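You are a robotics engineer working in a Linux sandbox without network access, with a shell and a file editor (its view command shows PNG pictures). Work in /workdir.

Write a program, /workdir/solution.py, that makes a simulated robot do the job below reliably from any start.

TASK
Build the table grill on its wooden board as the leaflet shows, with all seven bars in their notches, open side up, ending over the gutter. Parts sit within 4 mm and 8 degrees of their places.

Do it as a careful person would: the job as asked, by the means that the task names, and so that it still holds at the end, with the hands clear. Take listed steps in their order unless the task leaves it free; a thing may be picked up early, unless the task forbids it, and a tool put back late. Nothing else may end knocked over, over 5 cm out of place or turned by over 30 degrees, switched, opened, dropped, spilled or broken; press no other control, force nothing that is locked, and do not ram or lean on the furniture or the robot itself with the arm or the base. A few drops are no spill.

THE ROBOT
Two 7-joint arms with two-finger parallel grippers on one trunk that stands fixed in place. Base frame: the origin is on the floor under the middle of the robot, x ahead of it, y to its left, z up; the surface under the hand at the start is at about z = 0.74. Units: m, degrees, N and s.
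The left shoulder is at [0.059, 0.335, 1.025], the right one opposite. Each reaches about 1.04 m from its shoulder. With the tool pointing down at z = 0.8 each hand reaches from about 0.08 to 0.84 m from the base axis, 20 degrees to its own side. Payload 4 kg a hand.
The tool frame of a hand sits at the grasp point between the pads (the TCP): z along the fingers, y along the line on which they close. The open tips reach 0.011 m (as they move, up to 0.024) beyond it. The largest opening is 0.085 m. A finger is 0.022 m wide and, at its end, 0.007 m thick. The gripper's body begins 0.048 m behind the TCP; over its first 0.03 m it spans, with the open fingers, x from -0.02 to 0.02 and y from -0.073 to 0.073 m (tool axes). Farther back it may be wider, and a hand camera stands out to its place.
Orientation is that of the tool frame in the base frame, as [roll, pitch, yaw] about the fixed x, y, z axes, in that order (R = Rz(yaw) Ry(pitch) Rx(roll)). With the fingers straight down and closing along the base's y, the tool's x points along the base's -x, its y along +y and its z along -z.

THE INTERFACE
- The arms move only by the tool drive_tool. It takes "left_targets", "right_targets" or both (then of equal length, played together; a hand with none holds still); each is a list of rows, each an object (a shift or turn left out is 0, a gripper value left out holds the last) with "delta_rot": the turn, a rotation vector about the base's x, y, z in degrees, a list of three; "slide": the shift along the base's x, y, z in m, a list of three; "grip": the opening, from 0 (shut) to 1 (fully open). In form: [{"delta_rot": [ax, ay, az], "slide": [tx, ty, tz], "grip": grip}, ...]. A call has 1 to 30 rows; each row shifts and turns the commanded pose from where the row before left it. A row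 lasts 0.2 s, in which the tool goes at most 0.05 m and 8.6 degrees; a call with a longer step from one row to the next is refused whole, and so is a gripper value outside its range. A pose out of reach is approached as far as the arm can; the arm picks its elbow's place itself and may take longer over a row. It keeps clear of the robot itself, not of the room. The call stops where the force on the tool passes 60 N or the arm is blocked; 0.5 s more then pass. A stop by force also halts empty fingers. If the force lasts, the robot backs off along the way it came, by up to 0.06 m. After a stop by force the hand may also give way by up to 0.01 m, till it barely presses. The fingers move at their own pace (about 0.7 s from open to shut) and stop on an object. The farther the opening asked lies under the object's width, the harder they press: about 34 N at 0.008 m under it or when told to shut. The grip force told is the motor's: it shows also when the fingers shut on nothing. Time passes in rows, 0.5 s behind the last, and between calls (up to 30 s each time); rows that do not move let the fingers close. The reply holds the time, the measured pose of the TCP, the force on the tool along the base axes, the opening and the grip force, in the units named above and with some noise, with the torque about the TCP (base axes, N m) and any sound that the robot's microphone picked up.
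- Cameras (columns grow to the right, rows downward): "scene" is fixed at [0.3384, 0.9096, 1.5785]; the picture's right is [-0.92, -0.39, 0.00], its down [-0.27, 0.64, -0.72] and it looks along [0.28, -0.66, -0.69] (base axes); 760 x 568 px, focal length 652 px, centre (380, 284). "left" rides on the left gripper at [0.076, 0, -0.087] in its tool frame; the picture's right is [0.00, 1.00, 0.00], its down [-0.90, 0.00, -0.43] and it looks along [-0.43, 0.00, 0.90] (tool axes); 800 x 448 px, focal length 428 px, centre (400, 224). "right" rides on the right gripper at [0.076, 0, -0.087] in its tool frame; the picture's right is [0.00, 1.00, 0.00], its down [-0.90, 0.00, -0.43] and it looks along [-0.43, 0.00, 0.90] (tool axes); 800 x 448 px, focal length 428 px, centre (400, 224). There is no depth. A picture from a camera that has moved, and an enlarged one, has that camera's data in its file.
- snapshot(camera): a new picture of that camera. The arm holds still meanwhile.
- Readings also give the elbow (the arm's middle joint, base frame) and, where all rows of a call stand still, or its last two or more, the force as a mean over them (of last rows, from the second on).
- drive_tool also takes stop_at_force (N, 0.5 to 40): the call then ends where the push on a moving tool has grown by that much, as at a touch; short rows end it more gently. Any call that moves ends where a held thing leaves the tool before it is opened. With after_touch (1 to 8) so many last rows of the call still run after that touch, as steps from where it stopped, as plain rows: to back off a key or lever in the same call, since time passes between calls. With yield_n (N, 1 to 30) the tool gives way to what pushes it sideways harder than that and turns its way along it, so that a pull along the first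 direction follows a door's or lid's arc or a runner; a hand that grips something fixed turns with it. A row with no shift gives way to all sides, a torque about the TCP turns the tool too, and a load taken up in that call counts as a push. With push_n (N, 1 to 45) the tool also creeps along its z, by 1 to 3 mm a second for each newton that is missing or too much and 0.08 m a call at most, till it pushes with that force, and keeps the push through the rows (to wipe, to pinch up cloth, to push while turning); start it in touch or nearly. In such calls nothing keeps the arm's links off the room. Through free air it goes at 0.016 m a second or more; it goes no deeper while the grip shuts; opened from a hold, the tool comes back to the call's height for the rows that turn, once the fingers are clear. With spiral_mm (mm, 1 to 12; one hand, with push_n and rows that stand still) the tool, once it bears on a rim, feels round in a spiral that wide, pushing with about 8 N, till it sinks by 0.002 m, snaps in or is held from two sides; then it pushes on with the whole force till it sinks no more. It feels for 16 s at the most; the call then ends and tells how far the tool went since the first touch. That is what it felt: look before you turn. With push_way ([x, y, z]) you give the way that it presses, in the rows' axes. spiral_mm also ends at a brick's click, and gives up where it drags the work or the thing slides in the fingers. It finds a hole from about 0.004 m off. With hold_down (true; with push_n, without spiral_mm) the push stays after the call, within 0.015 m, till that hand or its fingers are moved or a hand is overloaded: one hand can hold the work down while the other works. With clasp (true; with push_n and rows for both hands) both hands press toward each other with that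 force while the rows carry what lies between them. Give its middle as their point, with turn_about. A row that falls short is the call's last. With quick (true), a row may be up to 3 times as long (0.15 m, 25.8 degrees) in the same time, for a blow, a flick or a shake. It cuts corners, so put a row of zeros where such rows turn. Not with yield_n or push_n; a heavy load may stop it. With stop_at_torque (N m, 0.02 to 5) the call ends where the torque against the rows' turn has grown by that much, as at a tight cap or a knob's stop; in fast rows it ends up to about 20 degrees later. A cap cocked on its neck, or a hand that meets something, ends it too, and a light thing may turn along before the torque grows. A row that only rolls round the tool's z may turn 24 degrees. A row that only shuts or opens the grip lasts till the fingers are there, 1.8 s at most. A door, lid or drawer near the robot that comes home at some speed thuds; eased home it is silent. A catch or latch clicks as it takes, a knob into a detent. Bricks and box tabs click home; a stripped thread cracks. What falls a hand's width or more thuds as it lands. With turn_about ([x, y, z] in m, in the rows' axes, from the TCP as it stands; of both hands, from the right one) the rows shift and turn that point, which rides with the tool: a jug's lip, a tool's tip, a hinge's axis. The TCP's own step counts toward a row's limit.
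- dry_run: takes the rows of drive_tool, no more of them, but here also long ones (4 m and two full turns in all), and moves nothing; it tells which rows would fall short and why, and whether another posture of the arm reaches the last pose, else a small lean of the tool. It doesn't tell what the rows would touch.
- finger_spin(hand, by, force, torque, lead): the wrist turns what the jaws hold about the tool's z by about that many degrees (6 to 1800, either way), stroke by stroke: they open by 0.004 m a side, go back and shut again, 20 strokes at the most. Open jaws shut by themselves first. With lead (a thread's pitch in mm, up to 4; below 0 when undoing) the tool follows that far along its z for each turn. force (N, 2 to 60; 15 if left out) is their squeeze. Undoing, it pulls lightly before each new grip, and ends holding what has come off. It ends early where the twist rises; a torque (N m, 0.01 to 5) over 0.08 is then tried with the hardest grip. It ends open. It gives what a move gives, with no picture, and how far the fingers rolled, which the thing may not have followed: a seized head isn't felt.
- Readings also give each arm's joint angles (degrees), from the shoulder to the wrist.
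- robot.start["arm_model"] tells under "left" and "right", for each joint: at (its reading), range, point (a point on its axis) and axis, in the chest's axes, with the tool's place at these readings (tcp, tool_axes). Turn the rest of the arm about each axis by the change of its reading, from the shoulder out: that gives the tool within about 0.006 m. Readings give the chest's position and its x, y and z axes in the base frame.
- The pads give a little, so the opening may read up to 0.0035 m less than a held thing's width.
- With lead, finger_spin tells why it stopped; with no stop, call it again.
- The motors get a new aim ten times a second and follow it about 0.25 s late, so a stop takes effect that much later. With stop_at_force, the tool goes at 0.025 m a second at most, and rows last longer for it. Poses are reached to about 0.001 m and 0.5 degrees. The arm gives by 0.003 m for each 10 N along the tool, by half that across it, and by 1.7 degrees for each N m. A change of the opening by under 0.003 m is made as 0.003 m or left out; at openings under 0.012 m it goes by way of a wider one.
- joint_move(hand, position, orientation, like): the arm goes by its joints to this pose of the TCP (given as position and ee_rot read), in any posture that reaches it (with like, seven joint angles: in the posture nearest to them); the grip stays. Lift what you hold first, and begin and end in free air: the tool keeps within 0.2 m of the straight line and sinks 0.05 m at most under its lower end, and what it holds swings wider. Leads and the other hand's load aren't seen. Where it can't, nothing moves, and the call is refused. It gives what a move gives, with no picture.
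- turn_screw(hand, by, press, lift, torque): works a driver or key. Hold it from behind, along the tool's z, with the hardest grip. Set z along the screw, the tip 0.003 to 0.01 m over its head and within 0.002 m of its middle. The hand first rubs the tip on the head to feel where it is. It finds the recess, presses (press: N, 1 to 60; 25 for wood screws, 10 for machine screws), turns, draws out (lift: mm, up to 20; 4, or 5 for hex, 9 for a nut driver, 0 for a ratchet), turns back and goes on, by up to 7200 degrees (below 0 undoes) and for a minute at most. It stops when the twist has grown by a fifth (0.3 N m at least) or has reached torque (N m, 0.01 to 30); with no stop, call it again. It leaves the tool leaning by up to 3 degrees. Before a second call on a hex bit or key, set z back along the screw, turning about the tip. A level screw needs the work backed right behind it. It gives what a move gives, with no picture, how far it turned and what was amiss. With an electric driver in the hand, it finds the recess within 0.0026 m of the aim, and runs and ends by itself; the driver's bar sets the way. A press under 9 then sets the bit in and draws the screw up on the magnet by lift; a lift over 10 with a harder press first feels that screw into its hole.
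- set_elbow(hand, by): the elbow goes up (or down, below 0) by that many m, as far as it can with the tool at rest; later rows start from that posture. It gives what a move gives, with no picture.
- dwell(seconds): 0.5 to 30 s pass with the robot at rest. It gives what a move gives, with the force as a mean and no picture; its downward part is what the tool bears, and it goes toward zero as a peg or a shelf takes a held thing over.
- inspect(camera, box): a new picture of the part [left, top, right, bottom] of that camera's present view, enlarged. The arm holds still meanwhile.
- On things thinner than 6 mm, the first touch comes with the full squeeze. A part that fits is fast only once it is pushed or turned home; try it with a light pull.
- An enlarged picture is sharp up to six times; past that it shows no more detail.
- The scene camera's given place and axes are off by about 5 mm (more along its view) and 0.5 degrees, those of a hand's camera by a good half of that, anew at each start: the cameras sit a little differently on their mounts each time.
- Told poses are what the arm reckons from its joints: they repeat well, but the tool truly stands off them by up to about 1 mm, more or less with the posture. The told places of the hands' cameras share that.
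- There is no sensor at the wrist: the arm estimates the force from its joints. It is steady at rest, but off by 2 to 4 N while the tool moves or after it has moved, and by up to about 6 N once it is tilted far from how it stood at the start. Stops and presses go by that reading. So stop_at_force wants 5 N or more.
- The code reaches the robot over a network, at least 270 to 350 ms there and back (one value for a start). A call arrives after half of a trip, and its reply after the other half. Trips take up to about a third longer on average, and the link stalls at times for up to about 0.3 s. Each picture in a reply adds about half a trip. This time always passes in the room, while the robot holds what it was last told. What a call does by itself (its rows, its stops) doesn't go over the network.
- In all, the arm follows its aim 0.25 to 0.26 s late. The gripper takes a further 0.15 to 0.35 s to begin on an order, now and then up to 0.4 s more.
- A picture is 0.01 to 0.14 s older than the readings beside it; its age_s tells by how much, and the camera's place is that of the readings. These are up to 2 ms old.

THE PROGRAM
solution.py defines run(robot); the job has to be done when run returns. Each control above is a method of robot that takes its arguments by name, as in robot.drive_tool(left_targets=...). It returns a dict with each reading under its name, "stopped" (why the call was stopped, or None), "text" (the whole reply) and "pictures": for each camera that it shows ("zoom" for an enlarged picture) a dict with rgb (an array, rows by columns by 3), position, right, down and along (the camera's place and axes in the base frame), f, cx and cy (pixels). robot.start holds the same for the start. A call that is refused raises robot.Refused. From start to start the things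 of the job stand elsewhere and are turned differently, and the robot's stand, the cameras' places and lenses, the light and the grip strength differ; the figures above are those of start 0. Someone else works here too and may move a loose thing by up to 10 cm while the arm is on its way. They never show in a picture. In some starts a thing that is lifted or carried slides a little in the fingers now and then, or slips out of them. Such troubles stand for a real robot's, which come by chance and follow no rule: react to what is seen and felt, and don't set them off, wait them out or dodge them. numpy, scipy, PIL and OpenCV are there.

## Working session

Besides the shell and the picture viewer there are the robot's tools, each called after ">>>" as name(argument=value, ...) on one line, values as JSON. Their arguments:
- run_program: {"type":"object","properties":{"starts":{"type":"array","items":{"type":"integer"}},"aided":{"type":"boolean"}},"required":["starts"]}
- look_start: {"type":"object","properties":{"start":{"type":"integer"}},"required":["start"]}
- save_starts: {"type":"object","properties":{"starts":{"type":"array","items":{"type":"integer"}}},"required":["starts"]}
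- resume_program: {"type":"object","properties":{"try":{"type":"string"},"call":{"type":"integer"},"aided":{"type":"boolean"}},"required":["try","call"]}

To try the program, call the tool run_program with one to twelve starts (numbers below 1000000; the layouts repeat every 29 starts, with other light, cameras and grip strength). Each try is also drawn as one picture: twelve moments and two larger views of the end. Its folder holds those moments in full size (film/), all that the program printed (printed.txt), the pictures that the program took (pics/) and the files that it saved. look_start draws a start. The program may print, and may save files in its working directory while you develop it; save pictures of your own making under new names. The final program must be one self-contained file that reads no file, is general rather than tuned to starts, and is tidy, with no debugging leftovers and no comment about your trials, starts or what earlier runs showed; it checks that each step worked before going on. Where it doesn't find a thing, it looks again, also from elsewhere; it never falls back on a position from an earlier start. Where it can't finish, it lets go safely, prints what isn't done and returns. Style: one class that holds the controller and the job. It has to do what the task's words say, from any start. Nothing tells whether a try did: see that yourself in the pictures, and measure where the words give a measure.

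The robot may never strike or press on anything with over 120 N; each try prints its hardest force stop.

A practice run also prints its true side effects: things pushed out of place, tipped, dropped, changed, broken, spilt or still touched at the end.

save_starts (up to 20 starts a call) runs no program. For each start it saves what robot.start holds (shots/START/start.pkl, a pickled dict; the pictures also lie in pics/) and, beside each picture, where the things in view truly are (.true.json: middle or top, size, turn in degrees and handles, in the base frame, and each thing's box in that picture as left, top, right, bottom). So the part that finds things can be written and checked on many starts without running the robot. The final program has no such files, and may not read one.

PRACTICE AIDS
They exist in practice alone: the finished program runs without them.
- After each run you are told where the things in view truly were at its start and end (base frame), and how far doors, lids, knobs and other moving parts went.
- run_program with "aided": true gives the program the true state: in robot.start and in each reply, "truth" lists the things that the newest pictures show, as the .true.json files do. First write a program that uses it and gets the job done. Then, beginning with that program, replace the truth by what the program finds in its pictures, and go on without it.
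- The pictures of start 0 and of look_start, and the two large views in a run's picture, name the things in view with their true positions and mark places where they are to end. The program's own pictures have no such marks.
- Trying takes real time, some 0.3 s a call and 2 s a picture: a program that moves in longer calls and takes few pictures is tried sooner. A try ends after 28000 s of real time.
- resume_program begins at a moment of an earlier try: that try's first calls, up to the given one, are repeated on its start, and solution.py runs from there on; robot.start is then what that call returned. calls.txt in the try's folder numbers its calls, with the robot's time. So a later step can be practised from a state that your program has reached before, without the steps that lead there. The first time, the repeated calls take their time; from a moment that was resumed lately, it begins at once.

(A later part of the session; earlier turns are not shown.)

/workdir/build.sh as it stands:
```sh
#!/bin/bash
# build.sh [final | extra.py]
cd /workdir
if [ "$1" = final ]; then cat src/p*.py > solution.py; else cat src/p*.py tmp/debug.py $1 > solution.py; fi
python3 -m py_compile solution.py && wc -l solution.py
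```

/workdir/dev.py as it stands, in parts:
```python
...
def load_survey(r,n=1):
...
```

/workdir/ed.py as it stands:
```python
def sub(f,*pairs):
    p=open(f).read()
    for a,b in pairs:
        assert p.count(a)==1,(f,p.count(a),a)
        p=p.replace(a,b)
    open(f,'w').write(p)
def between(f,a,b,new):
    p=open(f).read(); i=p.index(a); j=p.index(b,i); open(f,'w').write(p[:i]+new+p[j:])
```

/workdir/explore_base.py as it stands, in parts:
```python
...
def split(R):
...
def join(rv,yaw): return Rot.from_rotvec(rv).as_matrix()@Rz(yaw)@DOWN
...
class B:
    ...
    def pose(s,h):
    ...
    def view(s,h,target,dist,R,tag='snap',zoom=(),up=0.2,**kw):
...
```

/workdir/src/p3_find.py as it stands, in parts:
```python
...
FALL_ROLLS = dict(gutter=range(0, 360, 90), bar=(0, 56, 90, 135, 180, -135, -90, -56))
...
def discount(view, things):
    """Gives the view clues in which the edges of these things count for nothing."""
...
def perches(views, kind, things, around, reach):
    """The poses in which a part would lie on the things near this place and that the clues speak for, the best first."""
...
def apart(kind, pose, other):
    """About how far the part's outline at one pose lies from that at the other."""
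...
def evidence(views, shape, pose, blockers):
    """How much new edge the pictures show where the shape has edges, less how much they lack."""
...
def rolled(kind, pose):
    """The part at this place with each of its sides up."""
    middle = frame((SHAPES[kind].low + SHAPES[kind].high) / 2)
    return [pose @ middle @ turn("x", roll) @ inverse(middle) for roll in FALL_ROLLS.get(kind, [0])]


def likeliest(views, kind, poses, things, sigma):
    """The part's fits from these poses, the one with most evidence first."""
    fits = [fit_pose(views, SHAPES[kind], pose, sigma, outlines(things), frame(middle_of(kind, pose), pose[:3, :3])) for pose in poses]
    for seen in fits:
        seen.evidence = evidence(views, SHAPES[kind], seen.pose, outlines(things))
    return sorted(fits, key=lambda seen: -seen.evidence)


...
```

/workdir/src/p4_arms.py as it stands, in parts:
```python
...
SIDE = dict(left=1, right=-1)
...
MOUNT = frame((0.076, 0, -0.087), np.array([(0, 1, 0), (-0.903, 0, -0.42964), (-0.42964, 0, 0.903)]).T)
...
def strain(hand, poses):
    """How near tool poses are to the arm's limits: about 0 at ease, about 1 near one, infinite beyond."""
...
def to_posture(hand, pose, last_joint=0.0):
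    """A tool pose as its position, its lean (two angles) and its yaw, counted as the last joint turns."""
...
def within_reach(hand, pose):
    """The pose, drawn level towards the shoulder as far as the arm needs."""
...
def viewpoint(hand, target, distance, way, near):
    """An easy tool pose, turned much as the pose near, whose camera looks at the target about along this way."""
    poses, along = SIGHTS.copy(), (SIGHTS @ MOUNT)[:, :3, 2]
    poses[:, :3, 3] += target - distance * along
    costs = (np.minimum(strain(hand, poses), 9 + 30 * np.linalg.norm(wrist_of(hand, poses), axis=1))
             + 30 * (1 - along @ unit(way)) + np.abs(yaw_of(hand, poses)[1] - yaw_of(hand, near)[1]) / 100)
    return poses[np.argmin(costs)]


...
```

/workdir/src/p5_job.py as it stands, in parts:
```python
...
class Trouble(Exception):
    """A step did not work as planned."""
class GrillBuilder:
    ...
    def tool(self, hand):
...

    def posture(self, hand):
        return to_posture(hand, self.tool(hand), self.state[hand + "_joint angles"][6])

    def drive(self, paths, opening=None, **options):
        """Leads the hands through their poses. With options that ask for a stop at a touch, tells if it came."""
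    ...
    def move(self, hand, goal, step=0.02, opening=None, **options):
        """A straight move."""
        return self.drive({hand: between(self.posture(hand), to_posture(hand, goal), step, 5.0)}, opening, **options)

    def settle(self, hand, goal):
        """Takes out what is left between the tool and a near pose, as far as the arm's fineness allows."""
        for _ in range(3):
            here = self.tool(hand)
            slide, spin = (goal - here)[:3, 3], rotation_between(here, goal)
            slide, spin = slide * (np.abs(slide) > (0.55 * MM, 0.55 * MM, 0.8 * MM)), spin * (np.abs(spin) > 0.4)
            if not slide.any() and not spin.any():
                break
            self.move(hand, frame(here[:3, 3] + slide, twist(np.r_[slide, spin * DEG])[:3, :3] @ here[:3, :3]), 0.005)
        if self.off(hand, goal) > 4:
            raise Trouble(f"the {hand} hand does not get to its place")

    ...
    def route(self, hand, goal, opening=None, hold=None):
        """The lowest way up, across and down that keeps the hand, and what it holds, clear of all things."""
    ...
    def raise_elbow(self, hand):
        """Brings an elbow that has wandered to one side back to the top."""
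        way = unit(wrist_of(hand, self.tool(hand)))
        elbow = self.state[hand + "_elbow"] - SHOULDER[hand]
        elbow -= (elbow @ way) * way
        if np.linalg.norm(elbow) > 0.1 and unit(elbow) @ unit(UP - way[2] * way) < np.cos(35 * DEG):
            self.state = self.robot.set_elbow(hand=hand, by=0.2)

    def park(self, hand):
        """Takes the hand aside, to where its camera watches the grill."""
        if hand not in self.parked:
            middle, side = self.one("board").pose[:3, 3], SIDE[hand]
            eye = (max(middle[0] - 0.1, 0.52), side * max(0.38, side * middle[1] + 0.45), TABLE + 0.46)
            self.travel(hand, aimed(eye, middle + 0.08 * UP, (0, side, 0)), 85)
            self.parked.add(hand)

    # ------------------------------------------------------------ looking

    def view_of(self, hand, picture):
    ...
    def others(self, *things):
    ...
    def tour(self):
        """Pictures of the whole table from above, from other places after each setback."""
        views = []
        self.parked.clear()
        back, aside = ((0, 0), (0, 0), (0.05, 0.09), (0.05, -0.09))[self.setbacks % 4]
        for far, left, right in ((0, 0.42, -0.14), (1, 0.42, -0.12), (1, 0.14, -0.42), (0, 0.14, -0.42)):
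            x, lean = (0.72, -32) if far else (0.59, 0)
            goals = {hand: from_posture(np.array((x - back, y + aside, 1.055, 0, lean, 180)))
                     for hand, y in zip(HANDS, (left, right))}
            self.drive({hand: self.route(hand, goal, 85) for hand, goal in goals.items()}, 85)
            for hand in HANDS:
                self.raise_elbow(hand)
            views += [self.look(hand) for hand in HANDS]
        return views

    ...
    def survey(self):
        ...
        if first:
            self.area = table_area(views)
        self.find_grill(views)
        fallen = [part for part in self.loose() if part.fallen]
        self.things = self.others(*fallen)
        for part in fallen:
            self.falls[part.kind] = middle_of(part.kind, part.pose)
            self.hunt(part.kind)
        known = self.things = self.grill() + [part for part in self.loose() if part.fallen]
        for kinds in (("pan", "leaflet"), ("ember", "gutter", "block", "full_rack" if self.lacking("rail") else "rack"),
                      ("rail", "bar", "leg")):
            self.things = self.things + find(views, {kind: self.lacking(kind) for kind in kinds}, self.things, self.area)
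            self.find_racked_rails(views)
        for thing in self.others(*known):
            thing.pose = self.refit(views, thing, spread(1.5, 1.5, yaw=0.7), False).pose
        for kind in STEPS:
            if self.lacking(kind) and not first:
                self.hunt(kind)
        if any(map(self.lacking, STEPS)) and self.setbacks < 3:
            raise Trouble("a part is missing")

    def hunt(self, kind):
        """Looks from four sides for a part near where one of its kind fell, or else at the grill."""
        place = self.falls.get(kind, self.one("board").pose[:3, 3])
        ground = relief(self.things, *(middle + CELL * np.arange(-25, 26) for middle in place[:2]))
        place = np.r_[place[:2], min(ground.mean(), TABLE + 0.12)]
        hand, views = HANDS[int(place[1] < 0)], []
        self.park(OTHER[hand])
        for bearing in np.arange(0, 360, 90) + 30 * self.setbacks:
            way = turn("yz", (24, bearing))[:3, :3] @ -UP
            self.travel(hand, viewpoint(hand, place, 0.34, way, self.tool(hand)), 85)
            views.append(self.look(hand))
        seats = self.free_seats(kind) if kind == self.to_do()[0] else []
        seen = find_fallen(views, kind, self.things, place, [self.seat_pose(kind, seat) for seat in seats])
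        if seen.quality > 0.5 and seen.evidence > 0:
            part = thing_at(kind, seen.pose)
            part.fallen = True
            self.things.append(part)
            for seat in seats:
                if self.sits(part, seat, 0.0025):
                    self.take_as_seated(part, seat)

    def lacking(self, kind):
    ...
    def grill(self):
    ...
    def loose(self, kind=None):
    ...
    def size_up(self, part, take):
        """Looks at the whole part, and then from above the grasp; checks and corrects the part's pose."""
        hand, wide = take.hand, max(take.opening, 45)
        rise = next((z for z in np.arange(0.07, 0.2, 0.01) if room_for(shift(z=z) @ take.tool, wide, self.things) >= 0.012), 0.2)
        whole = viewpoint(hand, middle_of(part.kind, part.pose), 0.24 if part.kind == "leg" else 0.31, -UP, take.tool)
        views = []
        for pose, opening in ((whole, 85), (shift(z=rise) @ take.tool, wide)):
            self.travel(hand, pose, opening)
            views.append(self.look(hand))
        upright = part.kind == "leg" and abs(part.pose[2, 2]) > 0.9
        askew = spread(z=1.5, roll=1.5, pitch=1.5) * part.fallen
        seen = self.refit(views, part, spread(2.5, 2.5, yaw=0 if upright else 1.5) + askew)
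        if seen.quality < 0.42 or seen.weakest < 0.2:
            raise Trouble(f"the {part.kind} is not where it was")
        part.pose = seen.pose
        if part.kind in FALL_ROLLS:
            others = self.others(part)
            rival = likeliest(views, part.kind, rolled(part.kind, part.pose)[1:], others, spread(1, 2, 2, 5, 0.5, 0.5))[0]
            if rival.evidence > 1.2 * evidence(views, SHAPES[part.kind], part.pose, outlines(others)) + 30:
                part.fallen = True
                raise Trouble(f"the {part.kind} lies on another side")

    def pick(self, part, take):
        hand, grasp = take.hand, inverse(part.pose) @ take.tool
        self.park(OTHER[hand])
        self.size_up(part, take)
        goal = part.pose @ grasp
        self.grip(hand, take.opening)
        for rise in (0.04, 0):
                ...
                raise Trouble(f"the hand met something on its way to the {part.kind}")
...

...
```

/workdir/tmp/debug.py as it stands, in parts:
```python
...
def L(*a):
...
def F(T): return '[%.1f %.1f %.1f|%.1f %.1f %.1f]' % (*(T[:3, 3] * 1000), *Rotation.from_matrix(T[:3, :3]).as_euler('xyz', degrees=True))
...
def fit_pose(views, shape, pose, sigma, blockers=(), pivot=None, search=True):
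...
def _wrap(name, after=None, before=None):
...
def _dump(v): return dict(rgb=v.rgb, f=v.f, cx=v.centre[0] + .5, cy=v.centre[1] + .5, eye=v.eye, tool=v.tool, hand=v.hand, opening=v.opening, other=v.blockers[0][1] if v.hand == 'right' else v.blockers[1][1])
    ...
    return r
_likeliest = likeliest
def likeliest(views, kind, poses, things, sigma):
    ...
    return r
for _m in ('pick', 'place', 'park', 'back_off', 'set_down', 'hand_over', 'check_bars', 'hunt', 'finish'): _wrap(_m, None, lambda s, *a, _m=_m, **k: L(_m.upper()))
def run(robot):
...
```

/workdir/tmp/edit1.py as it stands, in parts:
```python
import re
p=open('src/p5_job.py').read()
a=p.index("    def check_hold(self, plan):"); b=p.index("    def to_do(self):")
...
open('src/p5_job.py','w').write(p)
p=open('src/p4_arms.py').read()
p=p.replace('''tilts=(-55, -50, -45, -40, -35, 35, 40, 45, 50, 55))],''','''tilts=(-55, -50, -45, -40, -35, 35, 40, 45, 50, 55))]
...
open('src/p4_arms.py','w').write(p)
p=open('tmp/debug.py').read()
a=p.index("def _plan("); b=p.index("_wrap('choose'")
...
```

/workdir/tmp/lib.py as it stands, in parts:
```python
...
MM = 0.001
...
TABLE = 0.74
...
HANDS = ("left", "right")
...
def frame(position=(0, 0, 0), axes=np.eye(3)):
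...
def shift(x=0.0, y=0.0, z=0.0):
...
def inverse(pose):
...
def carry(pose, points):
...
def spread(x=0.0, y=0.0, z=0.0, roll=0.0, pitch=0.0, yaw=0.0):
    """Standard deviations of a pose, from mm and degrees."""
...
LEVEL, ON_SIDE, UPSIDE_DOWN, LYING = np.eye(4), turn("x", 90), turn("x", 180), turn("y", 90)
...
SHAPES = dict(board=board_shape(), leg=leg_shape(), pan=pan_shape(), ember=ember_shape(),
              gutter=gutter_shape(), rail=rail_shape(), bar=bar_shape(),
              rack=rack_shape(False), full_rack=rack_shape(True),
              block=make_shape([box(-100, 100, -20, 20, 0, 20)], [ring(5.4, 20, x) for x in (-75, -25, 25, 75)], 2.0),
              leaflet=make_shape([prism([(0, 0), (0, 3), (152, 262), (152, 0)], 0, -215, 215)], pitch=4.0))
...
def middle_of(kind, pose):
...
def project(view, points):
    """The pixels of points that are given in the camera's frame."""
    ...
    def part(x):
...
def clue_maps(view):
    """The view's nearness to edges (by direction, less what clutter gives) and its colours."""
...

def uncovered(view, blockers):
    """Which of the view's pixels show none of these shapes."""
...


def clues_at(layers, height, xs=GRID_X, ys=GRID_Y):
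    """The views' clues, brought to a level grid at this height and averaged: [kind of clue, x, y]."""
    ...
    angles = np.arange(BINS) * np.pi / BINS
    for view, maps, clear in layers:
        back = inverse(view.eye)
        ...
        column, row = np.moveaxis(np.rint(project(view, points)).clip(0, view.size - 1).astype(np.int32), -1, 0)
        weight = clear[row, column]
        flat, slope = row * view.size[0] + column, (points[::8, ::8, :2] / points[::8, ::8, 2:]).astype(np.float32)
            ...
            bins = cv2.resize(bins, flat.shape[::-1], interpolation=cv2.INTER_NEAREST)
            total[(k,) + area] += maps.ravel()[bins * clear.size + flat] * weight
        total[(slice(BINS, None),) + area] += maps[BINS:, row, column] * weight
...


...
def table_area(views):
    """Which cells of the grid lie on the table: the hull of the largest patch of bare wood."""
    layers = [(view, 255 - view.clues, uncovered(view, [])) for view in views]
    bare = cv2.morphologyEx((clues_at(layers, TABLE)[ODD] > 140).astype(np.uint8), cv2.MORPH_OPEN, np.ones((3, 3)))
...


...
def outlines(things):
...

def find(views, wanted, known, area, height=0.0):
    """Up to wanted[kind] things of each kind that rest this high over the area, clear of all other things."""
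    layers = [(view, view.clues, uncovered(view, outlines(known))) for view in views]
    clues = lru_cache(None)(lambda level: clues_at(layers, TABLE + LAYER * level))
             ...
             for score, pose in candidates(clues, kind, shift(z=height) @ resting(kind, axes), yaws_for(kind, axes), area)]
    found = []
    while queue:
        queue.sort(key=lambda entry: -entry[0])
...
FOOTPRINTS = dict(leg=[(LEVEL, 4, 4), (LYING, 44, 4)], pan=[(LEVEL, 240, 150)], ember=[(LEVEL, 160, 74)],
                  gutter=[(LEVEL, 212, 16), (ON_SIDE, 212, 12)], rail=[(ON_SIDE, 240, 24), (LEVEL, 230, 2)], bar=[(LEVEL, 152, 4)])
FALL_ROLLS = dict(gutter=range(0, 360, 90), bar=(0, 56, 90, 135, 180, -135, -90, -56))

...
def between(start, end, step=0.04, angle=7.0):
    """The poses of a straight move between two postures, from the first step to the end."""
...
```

```bash
cd /workdir && tail -5 dev.py && cp -r src tmp/src017 && cat > tmp/e1.py <<'E'
from ed import *
f='src/p3_find.py'
between(f,'def uncovered(view, blockers):','def clues_at(','''def skyline(view, blockers):
    """For each of the view's pixels, up to what height over the table (mm) these shapes hide what lies there."""
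    heights = np.zeros(view.rgb.shape[:2], np.uint8)
    pieces = [carry(pose, piece) for shape, pose in view.blockers + blockers for piece in shape.pieces]
    for corners in sorted(pieces, key=lambda corners: corners[:, 2].max()):
        points = carry(inverse(view.eye), corners)
        if points[:, 2].min() > 0.02:
            top = min((corners[:, 2].max() - TABLE) / MM + 8, 255)
            cv2.fillConvexPoly(heights, cv2.convexHull(project(view, points).astype(np.int32)), top)
    heights[[0, -1]] = heights[:, [0, -1]] = 255
    return cv2.dilate(heights, np.ones((5, 5), np.uint8))


''')
sub(f,('for view, maps, clear in layers:','for view, maps, cover in layers:'),
('weight = clear[row, column]','weight = cover[row, column] <= min((height - TABLE) / MM, 254)'),
('bins * clear.size','bins * cover.size'),
('255 - view.clues, uncovered(view, [])','255 - view.clues, skyline(view, [])'),
('view.clues, uncovered(view, outlines(known))','view.clues, skyline(view, outlines(known))'),
('view.clues, uncovered(view, [])','view.clues, skyline(view, [])'),
('''def find(views, wanted, known, area, height=0.0):
    """Up to wanted[kind] things of each kind that rest this high over the area, clear of all other things."""
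''','''def find(views, wanted, known, area, height=0.0, earlier=()):
    """Up to wanted[kind] things of each kind that rest this high over the area, clear of all other things.

    The places at which things were seen earlier are tried as well.
    """
'''),
('''    found = []
    while queue:''','''    queue += [(-0.12, 0, thing.kind, thing.pose, 0.12) for thing in earlier if wanted.get(thing.kind)]
    found = []
    while queue:'''),
('gutter=[(LEVEL, 212, 16), (ON_SIDE, 212, 12)]','gutter=[(LEVEL, 212, 16)]'),
('FALL_ROLLS = dict(gutter=range(0, 360, 90), bar=(0, 56, 90, 135, 180, -135, -90, -56))','BAR_ROLLS = (0, 56, 90, 135, 180, -135, -90, -56)'),
)
E
PYTHONPATH=. python3 tmp/e1.py && cat > tmp/t31.py <<'E'
from dev import *
import lib
for a in sys.argv[1:]:
    r,n=a.split(':'); S=load_survey(r,int(n)); V=S.views
    for v in V: v.clues=clue_maps(v)
    known=[t for t in S.things if t.kind not in('leg','bar') or t.seat is not None]
    out=[]
    for mode in (0,1):
        sk=skyline
        lib.skyline=(lambda v,b:np.where(sk(v,b)>0,255,0).astype(np.uint8)) if mode==0 else sk
        f=find(V,dict(leg=5-sum(t.kind=='leg' for t in known),bar=8-sum(t.kind=='bar' for t in known)),known,S.area)
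        out.append(' '.join(k[0]+':'+','.join('%.0f'%(100*t.score) for t in f if t.kind==k) for k in('leg','bar')))
    print(a,'old',out[0],'| new',out[1],flush=True)
E
(./py tmp/t31.py 017_start61:1 017_start61:2 017_start61:4 017_start61:6 017_start60:1 017_start60:4 017_start60:5 016_start29:1 016_start32:1 016_start34:1 > tmp/o1.txt &  ./py tmp/t31.py 016_start35:1 016_start36:1 016_start38:1 016_start40:1 015_start10:1 015_start12:1 015_start4:1 015_start8:1 017_start64:5 017_start69:3 > tmp/o2.txt; wait); cat tmp/o1.txt tmp/o2.txt
```

```text
    v.blockers=[(gripper_shape(round(d['opening']),False),d['tool']),(gripper_shape(85),d['other'])]; return v
def load_survey(r,n=1):
    S=SimpleNamespace(**pickle.load(open(rundir(r)+'/s%02d.pkl'%n,'rb'))); S.views=[undump(d) for d in S.views]
    for v in S.views: v.clues=clue_maps(v)
    return S
017_start61:1 old l:51,46,45 b:37,37,36,34,29,28,21 | new l:55,49,46,45 b:37,37,36,34,29,28,20
017_start61:2 old l:42,30 b:39,34,33,33,30,28,19 | new l:45,45,30 b:39,34,33,33,30,28,19
017_start61:4 old l: b:37,36,35,34,29,28,21 | new l:42 b:37,36,35,34,29,28,19
017_start61:6 old l:12 b:36,33,32,30,24,24 | new l:44 b:36,33,32,30,24,24,15
017_start60:1 old l:61,60,52,50 b:46,41,39,39,36,36,30 | new l:61,60,52,50 b:46,41,39,39,36,36,30
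017_start60:4 old l: b:39,37,36,35,33,32,22 | new l: b:39,37,36,35,34,32,24
017_start60:5 old l: b:53,43,42,39,39,37,36 | new l: b:53,43,42,39,39,37,36
016_start29:1 old l:50,50,49,48,8 b:40,39,39,37,35,31,31 | new l:50,50,49,48,8 b:40,39,39,37,35,31,31
016_start32:1 old l:49,49,42 b:42,42,40,40,32,29,24,7 | new l:50,49,45,44 b:42,42,40,40,32,29,24,7
016_start34:1 old l:59,52,51,23,7 b:42,40,38,37,34,30,27 | new l:59,52,50,23,8 b:42,40,38,37,34,30,27
016_start35:1 old l:54,53,49,48 b:52,42,39,39,37,37,34 | new l:53,51,49,48 b:52,42,39,39,37,37,34,7
016_start36:1 old l:59,51,46,46,8 b:40,39,39,38,37,34,34 | new l:59,52,51,46,8 b:40,39,39,38,37,35,34
016_start38:1 old l:52,50,48,36 b:39,38,36,36,34,32,31,10 | new l:52,50,48,36 b:39,38,36,36,34,32,31,10
016_start40:1 old l:51,47,45,43 b:43,41,41,40,39,32,29 | new l:51,48,47,45 b:43,41,41,40,39,32,31
015_start10:1 old l:56,53,51,44,13 b:42,39,36,36,33,33,30,7 | new l:56,53,51,46,13 b:42,39,36,36,33,33,30,7
015_start12:1 old l:58,56,52,48,7 b:49,45,39,38,37,37,34 | new l:58,56,52,48,7 b:49,45,39,39,38,37,37
015_start4:1 old l:56,52,52 b:43,42,39,34,34,33,33 | new l:56,52,52,47 b:43,42,39,34,34,33,33
015_start8:1 old l:53,47,45,35 b:41,39,38,35,35,35,16 | new l:53,45,44,35 b:41,39,38,35,35,35,14
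017_start64:5 old l: b:48,45,39,34,33,31,31,15 | new l: b:48,45,39,34,33,31,31,15
017_start69:3 old l: b:42,42,39,38,38,36,33 | new l: b:42,42,39,38,38,36,33,12
```

```bash
cd /workdir && cat > tmp/e2.py <<'E'
from ed import *
f='src/p3_find.py'
sub(f,('(-0.12, 0, thing.kind, thing.pose, 0.12)','(-0.15, 0, thing.kind, thing.pose, 0.15)'),
('for roll in FALL_ROLLS.get(kind, [0])]','for roll in (BAR_ROLLS if kind == "bar" else [0])]'),
('"""The part at this place with each of its sides up."""','"""The part at this place; a bar with each of its sides up."""'))
p=open(f).read(); i=p.index('def likeliest('); open(f,'w').write(p[:i]+'''def fits_from(views, kind, poses, things, sigma):
    """The part's fits from these poses, each with its evidence."""
    fits = [fit_pose(views, SHAPES[kind], pose, sigma, outlines(things), frame(middle_of(kind, pose), pose[:3, :3])) for pose in poses]
    for seen in fits:
        seen.evidence = evidence(views, SHAPES[kind], seen.pose, outlines(things))
    return fits


def find_fallen(views, kind, things, around, guesses):
    """The best fit of a part that lies any way up near this place, also on other things.

    The evidence tells where it lies, and the fit's quality on which side.
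    """
    for view in views:
        discount(view, things)
    poses = guesses + list(itertools.islice(perches(views, kind, things, around, 0.13), 12))
    sigma = spread(3, 3, 3, *dict(leg=(5, 5, 0), pan=(2, 2, 2), ember=(3, 2, 2)).get(kind, (8, 2, 2)))
    fits = sorted(fits_from(views, kind, poses, things, sigma), key=lambda seen: -seen.evidence)
    fits = fits_from(views, kind, [pose for seen in fits[:2] for pose in rolled(kind, seen.pose)], things, sigma)
    place = max(fits, key=lambda seen: seen.evidence).pose
    return max((seen for seen in fits if apart(kind, seen.pose, place) < 0.012), key=lambda seen: seen.quality)
''')
sub('src/p4_arms.py',('costs = (np.minimum(strain(hand, poses), 9 + 30','costs = (np.minimum(3 * strain(hand, poses), 12 + 30'))
f='src/p5_job.py'
sub(f,('''    def posture(self, hand):
        return to_posture(hand, self.tool(hand), self.state[hand + "_joint angles"][6])
''','''    def joints(self, hand):
        return self.state[hand + "_joint angles"]

    def posture(self, hand):
        return to_posture(hand, self.tool(hand), self.joints(hand)[6])
'''),
('''        return self.drive({hand: between(self.posture(hand), to_posture(hand, goal), step, 5.0)}, opening, **options)
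''','''        path = between(self.posture(hand), to_posture(hand, goal, self.joints(hand)[6]), step, 5.0)
        return self.drive({hand: path}, opening, **options)
'''),
('''        for _ in range(3):
            self.drive({hand: self.route(hand, goal, opening, hold)}, opening)
''','''        for attempt in range(3):
            if attempt == 2 or self.wrist_flipped(hand):
                self.unwind(hand)
            self.drive({hand: self.route(hand, goal, opening, hold)}, opening)
'''),
('''            self.state = self.robot.set_elbow(hand=hand, by=0.2)
''','''            self.robot.set_elbow(hand=hand, by=0.2)
            self.drive({hand: []})

    def wrist_flipped(self, hand):
        return abs(self.joints(hand)[4]) > 90 and self.joints(hand)[5] < 0

    def unwind(self, hand):
        """Takes the hand up, and the arm by its joints back to an easy posture."""
        self.move(hand, within_reach(hand, shift(z=max(1.08 - self.tool(hand)[2, 3], 0)) @ self.tool(hand)))
        self.state = self.robot.joint_move(hand=hand, position=[0.5, 0.33 * SIDE[hand], 1.1], orientation=[180, 0, 0],
                                           like=[0, 30, 0, 60, 0, 90, 0])
'''),
('''        self.parked.clear()
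        back, aside''','''        self.parked.clear()
        for hand in filter(self.wrist_flipped, HANDS):
            self.unwind(hand)
        back, aside'''),
('''        known = self.things = self.grill() + [part for part in self.loose() if part.fallen]
''','''        known = self.grill() + [part for part in self.loose() if part.fallen]
        earlier, self.things = self.others(*known), known
'''),
('''            self.things = self.things + find(views, {kind: self.lacking(kind) for kind in kinds}, self.things, self.area)
''','''            wanted = {kind: self.lacking(kind) for kind in kinds}
            self.things = self.things + find(views, wanted, self.things, self.area, earlier=earlier)
'''),
('if seen.quality > 0.5 and seen.evidence > 0:','if seen.quality > 0.42 and seen.evidence > 20:'),
)
between(f,'        if part.kind in FALL_ROLLS:','    def pick(','''        if part.kind == "bar" and self.falls and not part.fallen:
            own, *rivals = fits_from(views, "bar", rolled("bar", part.pose), self.others(part), spread(1, 2, 2, 5, 0.5, 0.5))
            part.fallen = max(rival.quality for rival in rivals) > own.quality + 0.08
            if part.fallen:
                raise Trouble("the bar lies on another side")

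''')
f='tmp/debug.py'
between(f,'_likeliest = likeliest','for _m in (\'pick\'','''_fits_from = fits_from
def fits_from(views, kind, poses, things, sigma):
    _quiet.append(1); r = _fits_from(views, kind, poses, things, sigma); _quiet.pop()
    if len(views) == 2:
        L('RIVAL', ' '.join('%.2f' % s.quality for s in r))
        pickle.dump(dict(views=[_dump(v) for v in views], kind=kind, things=things, pose=poses[0]), open('u%03d.pkl' % _n[0], 'wb'))
    return r
def _drift(s, r, hand, p):
    d = inverse(s.tool(hand) @ MOUNT) @ frame(p['position'], np.array([p['right'], p['down'], p['along']]).T)
    if np.linalg.norm(d[:3, 3]) > 0.0028: L('DRIFT', hand, F(d), p.get('age_s'))
_wrap('view_of', _drift)
''')
sub(f,("'hunt', 'finish')","'hunt', 'finish', 'unwind')"))
E
PYTHONPATH=. python3 tmp/e2.py && grep -n "FALL_ROLLS\|likeliest\|uncovered" src/*.py; cat tmp/t23.py | head -30
```

```text
from dev import *
def load_hunt(r,n,p='h'):
    H=SimpleNamespace(**pickle.load(open(rundir(r)+'/%s%03d.pkl'%(p,n),'rb'))); H.views=[undump(d) for d in H.views]; return H
if __name__=='__main__':
    rows=[]
    for r,n in [a.split(':') for a in sys.argv[1:]]:
        H=load_hunt(r,int(n)); c=middle_of(H.kind,H.result.pose); row=[]
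        for v in H.views:
            p=project(v,carry(inverse(v.eye),c)); x0=int(np.clip(p[0]-190,0,420)); y0=int(np.clip(p[1]-150,0,148))
            row.append(gam(v.rgb,.75)[y0:y0+300,x0:x0+380])
        rows.append(np.hstack(row))
    cv2.imwrite('tmp/m1.png',np.vstack(rows)[...,::-1])
```

```bash
cd /workdir && ./build.sh && ./py tmp/replay.py 2>&1 | tail -5
```

```text
1910 solution.py
Traceback (most recent call last):
  File "/workdir/tmp/replay.py", line 20, in <module>
    t=time.time(); b=first_survey(sys.argv[1]); print(time.time()-t,resource.getrusage(0).ru_maxrss/1e3,'MB')
                                  ~~~~~~~~^^^
IndexError: list index out of range
```

```bash
cd /workdir && cat tmp/replay.py; ./py tmp/replay.py 016_start32 2>&1 | tail -5
```

```text
"""offline first survey from a run's pictures"""
from dev import *
import resource, faulthandler
def pose_of(p):
    g=lambda *ks: next(np.array(p[k],float) for k in ks if k in p)
    return frame(g('position'),np.c_[g('right'),g('down'),g('along')])
def first_survey(run):
    P=[loadpic(f) for f in sorted(glob.glob(f'runs/{run}/pics/*.png')) if 'scene' not in f][:12]
    b=GrillBuilder(SimpleNamespace(start=dict(pictures=dict(left=P[0],right=P[1]))))
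    st=dict(k=0)
    def at(k):
        st['k']=k
    b.tool=lambda h:(lambda T:frame(T[:3,3],Rotation.from_matrix(T[:3,:3]).as_matrix()))(pose_of(P[st['k']+HANDS.index(h)])@inverse(MOUNT))
    b.opening=lambda h:20.0 if st['k']==2 else 85.1
    b.drive=lambda *a,**k:at(st['k']+2); b.route=lambda *a:[]; b.raise_elbow=lambda h:None
    b.look=lambda h:b.view_of(h,P[st['k']+HANDS.index(h)])
    b.survey(); return b
if __name__=='__main__':
    faulthandler.dump_traceback_later(100,exit=True)
    t=time.time(); b=first_survey(sys.argv[1]); print(time.time()-t,resource.getrusage(0).ru_maxrss/1e3,'MB')
    print([(t.kind,round(float(t.score),2)) for t in b.things])
    t=time.time(); p=b.choose('leg'); print(time.time()-t,resource.getrusage(0).ru_maxrss/1e3,'MB')
               ~~~~~~~~~~~^^^^^^
  File "/workdir/tmp/lib.py", line 1179, in joints
    return self.state[hand + "_joint angles"]
           ~~~~~~~~~~^^^^^^^^^^^^^^^^^^^^^^^^
KeyError: 'left_joint angles'
```

```bash
cd /workdir && sed -i 's/b.raise_elbow=lambda h:None/b.raise_elbow=b.wrist_flipped=lambda h:None/' tmp/replay.py && ./py tmp/replay.py 016_start32 2>&1 | tail -5
```

```text
21.814942836761475 454.748 MB
[('board', 0.57), ('pan', 0.42), ('leaflet', 0.42), ('gutter', 0.56), ('block', 0.5), ('ember', 0.48), ('rack', 0.35), ('rail', 0.58), ('rail', 0.58), ('leg', 0.48), ('leg', 0.45), ('leg', 0.43), ('leg', 0.42), ('bar', 0.38), ('bar', 0.36), ('bar', 0.34), ('bar', 0.31), ('bar', 0.28), ('bar', 0.25), ('bar', 0.25)]
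0.13744091987609863 454.748 MB
```

>>> run_program(starts=[30,33,37,39,41,43], aided=true)

```text
start 30: the program ran to its end; ended at 861 s after 434 calls; force stops 0; side effects: none; picture: runs/018_start30/film.png
truly, at the start (base frame, m): wooden grill board middle [0.605, 0.113, 0.752], turned -92.0 degrees; steel grill leg middle [0.441, 0.289, 0.772], turned -16.0 degrees; steel grill leg middle [0.585, -0.06, 0.772], turned -54.0 degrees; steel grill leg middle [0.488, -0.055, 0.772], turned -53.0 degrees; steel grill leg middle [0.427, 0.074, 0.772], turned 25.0 degrees; black fire pan middle [0.755, 0.503, 0.78], turned 107.0 degrees; brown ember pan middle [0.507, 0.454, 0.752], turned -90.0 degrees; brass grease gutter middle [0.783, 0.01, 0.75], turned 91.0 degrees; notched rail middle [0.674, -0.178, 0.765], turned -93.0 degrees; notched rail middle [0.722, -0.181, 0.765], turned -93.0 degrees; steel channel bar middle [0.413, -0.204, 0.748], turned 175.0 degrees; steel channel bar middle [0.54, -0.124, 0.748], turned -89.0 degrees; steel channel bar middle [0.535, -0.201, 0.748], turned -79.0 degrees; steel channel bar middle [0.89, -0.263, 0.748], turned -49.0 degrees; steel channel bar middle [0.545, -0.466, 0.748], turned 66.0 degrees; steel channel bar middle [0.534, -0.279, 0.748], turned -95.0 degrees
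truly, at the end (base frame, m): wooden grill board middle [0.605, 0.113, 0.752], turned -92.0 degrees; steel grill leg middle [0.668, 0.216, 0.784], turned -108.0 degrees; steel grill leg middle [0.662, 0.006, 0.784], turned -71.0 degrees; steel grill leg middle [0.542, 0.01, 0.784], turned -40.0 degrees; steel grill leg middle [0.548, 0.219, 0.784], turned -38.0 degrees; black fire pan middle [0.59, 0.114, 0.844], turned -92.0 degrees; brown ember pan middle [0.606, 0.114, 0.819], turned 88.0 degrees; brass grease gutter middle [0.511, 0.115, 0.841], turned 88.0 degrees; notched rail middle [0.654, 0.112, 0.851], turned -92.0 degrees; notched rail middle [0.558, 0.115, 0.851], turned -92.0 degrees; steel channel bar middle [0.599, 0.18, 0.868], turned -92.0 degrees; steel channel bar middle [0.6, 0.213, 0.868], turned -92.0 degrees; steel channel bar middle [0.597, 0.114, 0.868], turned 88.0 degrees; steel channel bar middle [0.593, 0.015, 0.868], turned -92.0 degrees; steel channel bar middle [0.595, 0.048, 0.868], turned 88.0 degrees; steel channel bar middle [0.597, 0.081, 0.868], turned -92.0 degrees
end 861.0 seated 16

start 33: the program ran to its end; ended at 1652 s after 760 calls; force stops 0; side effects: none; picture: runs/018_start33/film.png
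truly, at the start (base frame, m): wooden grill board middle [0.665, 0.05, 0.752], turned -90.0 degrees; steel grill leg middle [0.58, 0.242, 0.772], turned -111.0 degrees; steel grill leg middle [0.543, 0.201, 0.772], turned 78.0 degrees; steel grill leg middle [0.547, 0.029, 0.772], turned 39.0 degrees; steel grill leg middle [0.461, -0.139, 0.772], turned -23.0 degrees; black fire pan middle [0.712, 0.35, 0.78], turned 90.0 degrees; brown ember pan middle [0.54, 0.483, 0.752], turned -98.0 degrees; brass grease gutter middle [0.826, 0.016, 0.75], turned -91.0 degrees; notched rail middle [0.711, -0.238, 0.765], turned -87.0 degrees; notched rail middle [0.759, -0.236, 0.765], turned -87.0 degrees; steel channel bar middle [0.574, -0.121, 0.748], turned -97.0 degrees; steel channel bar middle [0.582, -0.174, 0.748], turned -86.0 degrees; steel channel bar middle [0.878, -0.342, 0.748], turned 42.0 degrees; steel channel bar middle [0.568, -0.273, 0.748], turned -81.0 degrees; steel channel bar middle [0.58, -0.221, 0.748], turned 96.0 degrees; steel channel bar middle [0.547, -0.364, 0.748], turned -90.0 degrees
truly, at the end (base frame, m): wooden grill board middle [0.665, 0.05, 0.752], turned -90.0 degrees; steel grill leg middle [0.725, 0.155, 0.784], turned 159.0 degrees; steel grill leg middle [0.605, 0.155, 0.784], turned 86.0 degrees; steel grill leg middle [0.725, -0.055, 0.784], turned 54.0 degrees; steel grill leg middle [0.605, -0.055, 0.784], turned -8.0 degrees; black fire pan middle [0.648, 0.05, 0.844], turned -90.0 degrees; brown ember pan middle [0.665, 0.05, 0.819], turned 90.0 degrees; brass grease gutter middle [0.571, 0.051, 0.841], turned 90.0 degrees; notched rail middle [0.713, 0.05, 0.851], turned -90.0 degrees; notched rail middle [0.617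, 0.05, 0.851], turned -90.0 degrees; steel channel bar middle [0.655, 0.149, 0.868], turned -90.0 degrees; steel channel bar middle [0.656, 0.116, 0.868], turned -90.0 degrees; steel channel bar middle [0.656, -0.015, 0.868], turned 90.0 degrees; steel channel bar middle [0.658, -0.048, 0.868], turned 90.0 degrees; steel channel bar middle [0.656, 0.084, 0.868], turned 90.0 degrees; steel channel bar middle [0.656, 0.05, 0.868], turned 90.0 degrees
147 TROUBLE drive stopped in row 5 (left hand): the held thing left the tool; the commanded pose is now the measured one
690 TROUBLE drive the fingers are empty
866 TROUBLE drive the fingers are empty
1063 TROUBLE choose no bar can be found and reached
1121 TROUBLE choose no bar can be found and reached
1189 TROUBLE choose no bar can be found and reached
1253 TROUBLE choose no bar can be found and reached
1321 TROUBLE choose no bar can be found and reached
1386 TROUBLE choose no bar can be found and reached
1449 TROUBLE choose no bar can be found and reached
end 1652.0 seated 16

start 37: the program ran to its end; ended at 1418 s after 621 calls; force stops 0; side effects: none; picture: runs/018_start37/film.png
truly, at the start (base frame, m): wooden grill board middle [0.675, -0.028, 0.752], turned -91.0 degrees; steel grill leg middle [0.522, 0.106, 0.772], turned -153.0 degrees; steel grill leg middle [0.615, 0.155, 0.772], turned 97.0 degrees; steel grill leg middle [0.713, -0.297, 0.772], turned -90.0 degrees; steel grill leg middle [0.473, -0.309, 0.772], turned -156.0 degrees; black fire pan middle [0.773, 0.322, 0.78], turned 171.0 degrees; brown ember pan middle [0.549, 0.281, 0.752], turned -91.0 degrees; brass grease gutter middle [0.83, 0.038, 0.75], turned -108.0 degrees; notched rail middle [0.787, -0.321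, 0.765], turned -73.0 degrees; notched rail middle [0.832, -0.307, 0.765], turned -73.0 degrees; steel channel bar middle [0.592, -0.216, 0.748], turned -87.0 degrees; steel channel bar middle [0.6, -0.274, 0.748], turned -91.0 degrees; steel channel bar middle [0.584, -0.315, 0.748], turned -90.0 degrees; steel channel bar middle [0.55, -0.356, 0.748], turned -85.0 degrees; steel channel bar middle [0.614, -0.403, 0.748], turned -91.0 degrees; steel channel bar middle [0.556, -0.449, 0.748], turned -99.0 degrees
truly, at the end (base frame, m): wooden grill board middle [0.675, -0.028, 0.752], turned -91.0 degrees; steel grill leg middle [0.618, 0.078, 0.784], turned -79.0 degrees; steel grill leg middle [0.737, 0.076, 0.784], turned 51.0 degrees; steel grill leg middle [0.733, -0.134, 0.784], turned -108.0 degrees; steel grill leg middle [0.613, -0.132, 0.784], turned -128.0 degrees; black fire pan middle [0.66, -0.029, 0.844], turned -91.0 degrees; brown ember pan middle [0.676, -0.03, 0.819], turned -91.0 degrees; brass grease gutter middle [0.581, -0.027, 0.841], turned 89.0 degrees; notched rail middle [0.724, -0.03, 0.851], turned 89.0 degrees; notched rail middle [0.628, -0.028, 0.851], turned 89.0 degrees; steel channel bar middle [0.668, 0.07, 0.868], turned -91.0 degrees; steel channel bar middle [0.668, 0.037, 0.868], turned -91.0 degrees; steel channel bar middle [0.669, 0.004, 0.868], turned -91.0 degrees; steel channel bar middle [0.667, -0.029, 0.868], turned -91.0 degrees; steel channel bar middle [0.667, -0.062, 0.868], turned -91.0 degrees; steel channel bar middle [0.554, -0.463, 0.748], turned -101.0 degrees
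633 TROUBLE drive the fingers are empty
860 TROUBLE drive the fingers are empty
962 TROUBLE choose no bar can be found and reached
1012 TROUBLE choose no bar can be found and reached
1075 TROUBLE choose no bar can be found and reached
1140 TROUBLE choose no bar can be found and reached
1203 TROUBLE choose no bar can be found and reached
1264 TROUBLE choose no bar can be found and reached
1328 TROUBLE choose no bar can be found and reached
1389 TROUBLE choose no bar can be found and reached
not done: bar
end 1417.7 seated 15

start 39: the program ran to its end; ended at 1173 s after 459 calls; force stops 1, the hardest at 60 N; side effects: none; picture: runs/018_start39/film.png
truly, at the start (base frame, m): wooden grill board middle [0.615, 0.15, 0.752], turned -90.0 degrees; steel grill leg middle [0.521, 0.388, 0.772], turned -119.0 degrees; steel grill leg middle [0.807, 0.281, 0.772], turned 131.0 degrees; steel grill leg middle [0.416, -0.132, 0.772], turned -179.0 degrees; steel grill leg middle [0.432, 0.289, 0.772], turned -150.0 degrees; black fire pan middle [0.769, 0.516, 0.78], turned 89.0 degrees; brown ember pan middle [0.508, 0.521, 0.752], turned 79.0 degrees; brass grease gutter middle [0.778, 0.131, 0.75], turned 102.0 degrees; notched rail middle [0.714, -0.135, 0.765], turned -93.0 degrees; notched rail middle [0.762, -0.138, 0.765], turned -93.0 degrees; steel channel bar middle [0.527, -0.025, 0.748], turned -89.0 degrees; steel channel bar middle [0.515, -0.077, 0.748], turned -85.0 degrees; steel channel bar middle [0.563, -0.123, 0.748], turned -90.0 degrees; steel channel bar middle [0.551, -0.165, 0.748], turned -87.0 degrees; steel channel bar middle [0.534, -0.205, 0.748], turned -91.0 degrees; steel channel bar middle [0.516, -0.254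, 0.748], turned -93.0 degrees
truly, at the end (base frame, m): wooden grill board middle [0.568, 0.15, 0.752], turned -102.0 degrees; steel grill leg middle [0.488, 0.06, 0.784], turned -88.0 degrees; steel grill leg middle [0.649, 0.24, 0.784], turned 29.0 degrees; steel grill leg middle [0.605, 0.034, 0.784], turned 93.0 degrees; steel grill leg middle [0.53, 0.266, 0.785], turned -147.0 degrees; black fire pan middle [0.548, 0.157, 0.849], turned -100.0 degrees; brown ember pan middle [0.564, 0.154, 0.825], turned -100.0 degrees; brass grease gutter middle [0.55, 0.4, 0.75], turned 30.0 degrees; notched rail middle [0.714, -0.135, 0.765], turned -93.0 degrees; notched rail middle [0.762, -0.138, 0.765], turned -93.0 degrees; steel channel bar middle [0.527, -0.025, 0.748], turned -89.0 degrees; steel channel bar middle [0.515, -0.077, 0.748], turned -85.0 degrees; steel channel bar middle [0.563, -0.123, 0.748], turned -90.0 degrees; steel channel bar middle [0.551, -0.165, 0.748], turned -87.0 degrees; steel channel bar middle [0.534, -0.205, 0.748], turned -91.0 degrees; steel channel bar middle [0.516, -0.254, 0.748], turned -93.0 degrees
152 TROUBLE check_hold the leg is not between the fingers
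426 TROUBLE drive stopped in row 28 (left hand): the force on the tool passed its limit at 60 N (the readings are from after the
457 TROUBLE find_grill the grill's pan is not to be seen
573 TROUBLE survey a part is missing
694 TROUBLE gauge the grill is not where it was
735 TROUBLE find_grill the grill's pan is not to be seen
771 TROUBLE find_grill the grill's pan is not to be seen
961 TROUBLE gauge the grill is not where it was
1148 TROUBLE gauge the grill is not where it was
not done: gutter, rail, rail, bar, bar, bar, bar, bar, bar, bar
end 1172.6 seated 6

start 41: the program ran to its end; ended at 1303 s after 566 calls; force stops 0; side effects: none; picture: runs/018_start41/film.png
truly, at the start (base frame, m): wooden grill board middle [0.591, 0.144, 0.752], turned -89.0 degrees; steel grill leg middle [0.41, 0.094, 0.772], turned -15.0 degrees; steel grill leg middle [0.414, 0.054, 0.772], turned -96.0 degrees; steel grill leg middle [0.636, 0.36, 0.772], turned 92.0 degrees; steel grill leg middle [0.458, 0.292, 0.772], turned -84.0 degrees; black fire pan middle [0.734, 0.527, 0.78], turned -26.0 degrees; brown ember pan middle [0.485, 0.424, 0.752], turned -109.0 degrees; brass grease gutter middle [0.781, 0.076, 0.75], turned -110.0 degrees; notched rail middle [0.75, -0.183, 0.765], turned -86.0 degrees; notched rail middle [0.797, -0.18, 0.765], turned -86.0 degrees; steel channel bar middle [0.513, -0.025, 0.748], turned -84.0 degrees; steel channel bar middle [0.532, -0.067, 0.748], turned -89.0 degrees; steel channel bar middle [0.533, -0.111, 0.748], turned -96.0 degrees; steel channel bar middle [0.412, -0.177, 0.748], turned -4.0 degrees; steel channel bar middle [0.528, -0.213, 0.748], turned -83.0 degrees; steel channel bar middle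 [0.689, -0.16, 0.748], turned -10.0 degrees
truly, at the end (base frame, m): wooden grill board middle [0.591, 0.144, 0.752], turned -89.0 degrees; steel grill leg middle [0.533, 0.038, 0.784], turned -73.0 degrees; steel grill leg middle [0.652, 0.04, 0.784], turned -95.0 degrees; steel grill leg middle [0.53, 0.248, 0.784], turned -53.0 degrees; black fire pan middle [0.575, 0.143, 0.844], turned -89.0 degrees; brown ember pan middle [0.592, 0.142, 0.819], turned 91.0 degrees; brass grease gutter middle [0.498, 0.142, 0.841], turned -89.0 degrees; notched rail middle [0.64, 0.145, 0.851], turned -89.0 degrees; notched rail middle [0.544, 0.143, 0.851], turned -89.0 degrees; steel channel bar middle [0.582, 0.243, 0.868], turned 91.0 degrees; steel channel bar middle [0.584, 0.045, 0.868], turned -89.0 degrees; steel channel bar middle [0.581, 0.209, 0.868], turned -89.0 degrees; steel channel bar middle [0.582, 0.176, 0.868], turned 91.0 degrees; steel channel bar middle [0.583, 0.11, 0.868], turned 91.0 degrees; steel channel bar middle [0.583, 0.144, 0.868], turned -89.0 degrees; steel channel bar middle [0.583, 0.078, 0.868], turned 91.0 degrees
590 TROUBLE drive the fingers are empty
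982 TROUBLE choose no bar can be found and reached
1054 TROUBLE choose no bar can be found and reached
1121 TROUBLE choose no bar can be found and reached
end 1302.4 seated 16

start 43: the program ran to its end; ended at 946 s after 499 calls; force stops 0; side effects: none; picture: runs/018_start43/film.png
truly, at the start (base frame, m): wooden grill board middle [0.612, 0.013, 0.752], turned -90.0 degrees; steel grill leg middle [0.433, 0.181, 0.772], turned 70.0 degrees; steel grill leg middle [0.674, -0.159, 0.772], turned 74.0 degrees; steel grill leg middle [0.682, 0.191, 0.772], turned -143.0 degrees; steel grill leg middle [0.427, 0.14, 0.772], turned 90.0 degrees; black fire pan middle [0.765, 0.4, 0.78], turned -138.0 degrees; brown ember pan middle [0.51, 0.348, 0.752], turned -120.0 degrees; brass grease gutter middle [0.775, 0.038, 0.75], turned -96.0 degrees; notched rail middle [0.664, -0.358, 0.765], turned -87.0 degrees; notched rail middle [0.712, -0.355, 0.765], turned -87.0 degrees; steel channel bar middle [0.513, -0.164, 0.748], turned -94.0 degrees; steel channel bar middle [0.53, -0.231, 0.748], turned -89.0 degrees; steel channel bar middle [0.515, -0.265, 0.748], turned -89.0 degrees; steel channel bar middle [0.541, -0.311, 0.748], turned -83.0 degrees; steel channel bar middle [0.539, -0.359, 0.748], turned -91.0 degrees; steel channel bar middle [0.53, -0.523, 0.748], turned -110.0 degrees
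truly, at the end (base frame, m): wooden grill board middle [0.612, 0.013, 0.752], turned -90.0 degrees; steel grill leg middle [0.551, -0.092, 0.784], turned 85.0 degrees; steel grill leg middle [0.671, -0.093, 0.784], turned 164.0 degrees; black fire pan middle [0.597, 0.013, 0.844], turned -91.0 degrees; brown ember pan middle [0.612, 0.013, 0.819], turned 90.0 degrees; brass grease gutter middle [0.519, 0.014, 0.841], turned -91.0 degrees; notched rail middle [0.662, 0.012, 0.851], turned -91.0 degrees; notched rail middle [0.565, 0.013, 0.851], turned -91.0 degrees; steel channel bar middle [0.605, 0.112, 0.868], turned -91.0 degrees; steel channel bar middle [0.604, -0.053, 0.868], turned -90.0 degrees; steel channel bar middle [0.603, -0.086, 0.868], turned -91.0 degrees; steel channel bar middle [0.605, 0.079, 0.868], turned -91.0 degrees; steel channel bar middle [0.605, 0.046, 0.868], turned -91.0 degrees; steel channel bar middle [0.604, -0.02, 0.868], turned -90.0 degrees; steel channel bar middle [0.605, 0.013, 0.868], turned 89.0 degrees; pine rail rest middle [0.687, -0.356, 0.75], turned -87.0 degrees
363 TROUBLE drive the fingers are empty
end 946.0 seated 16
```

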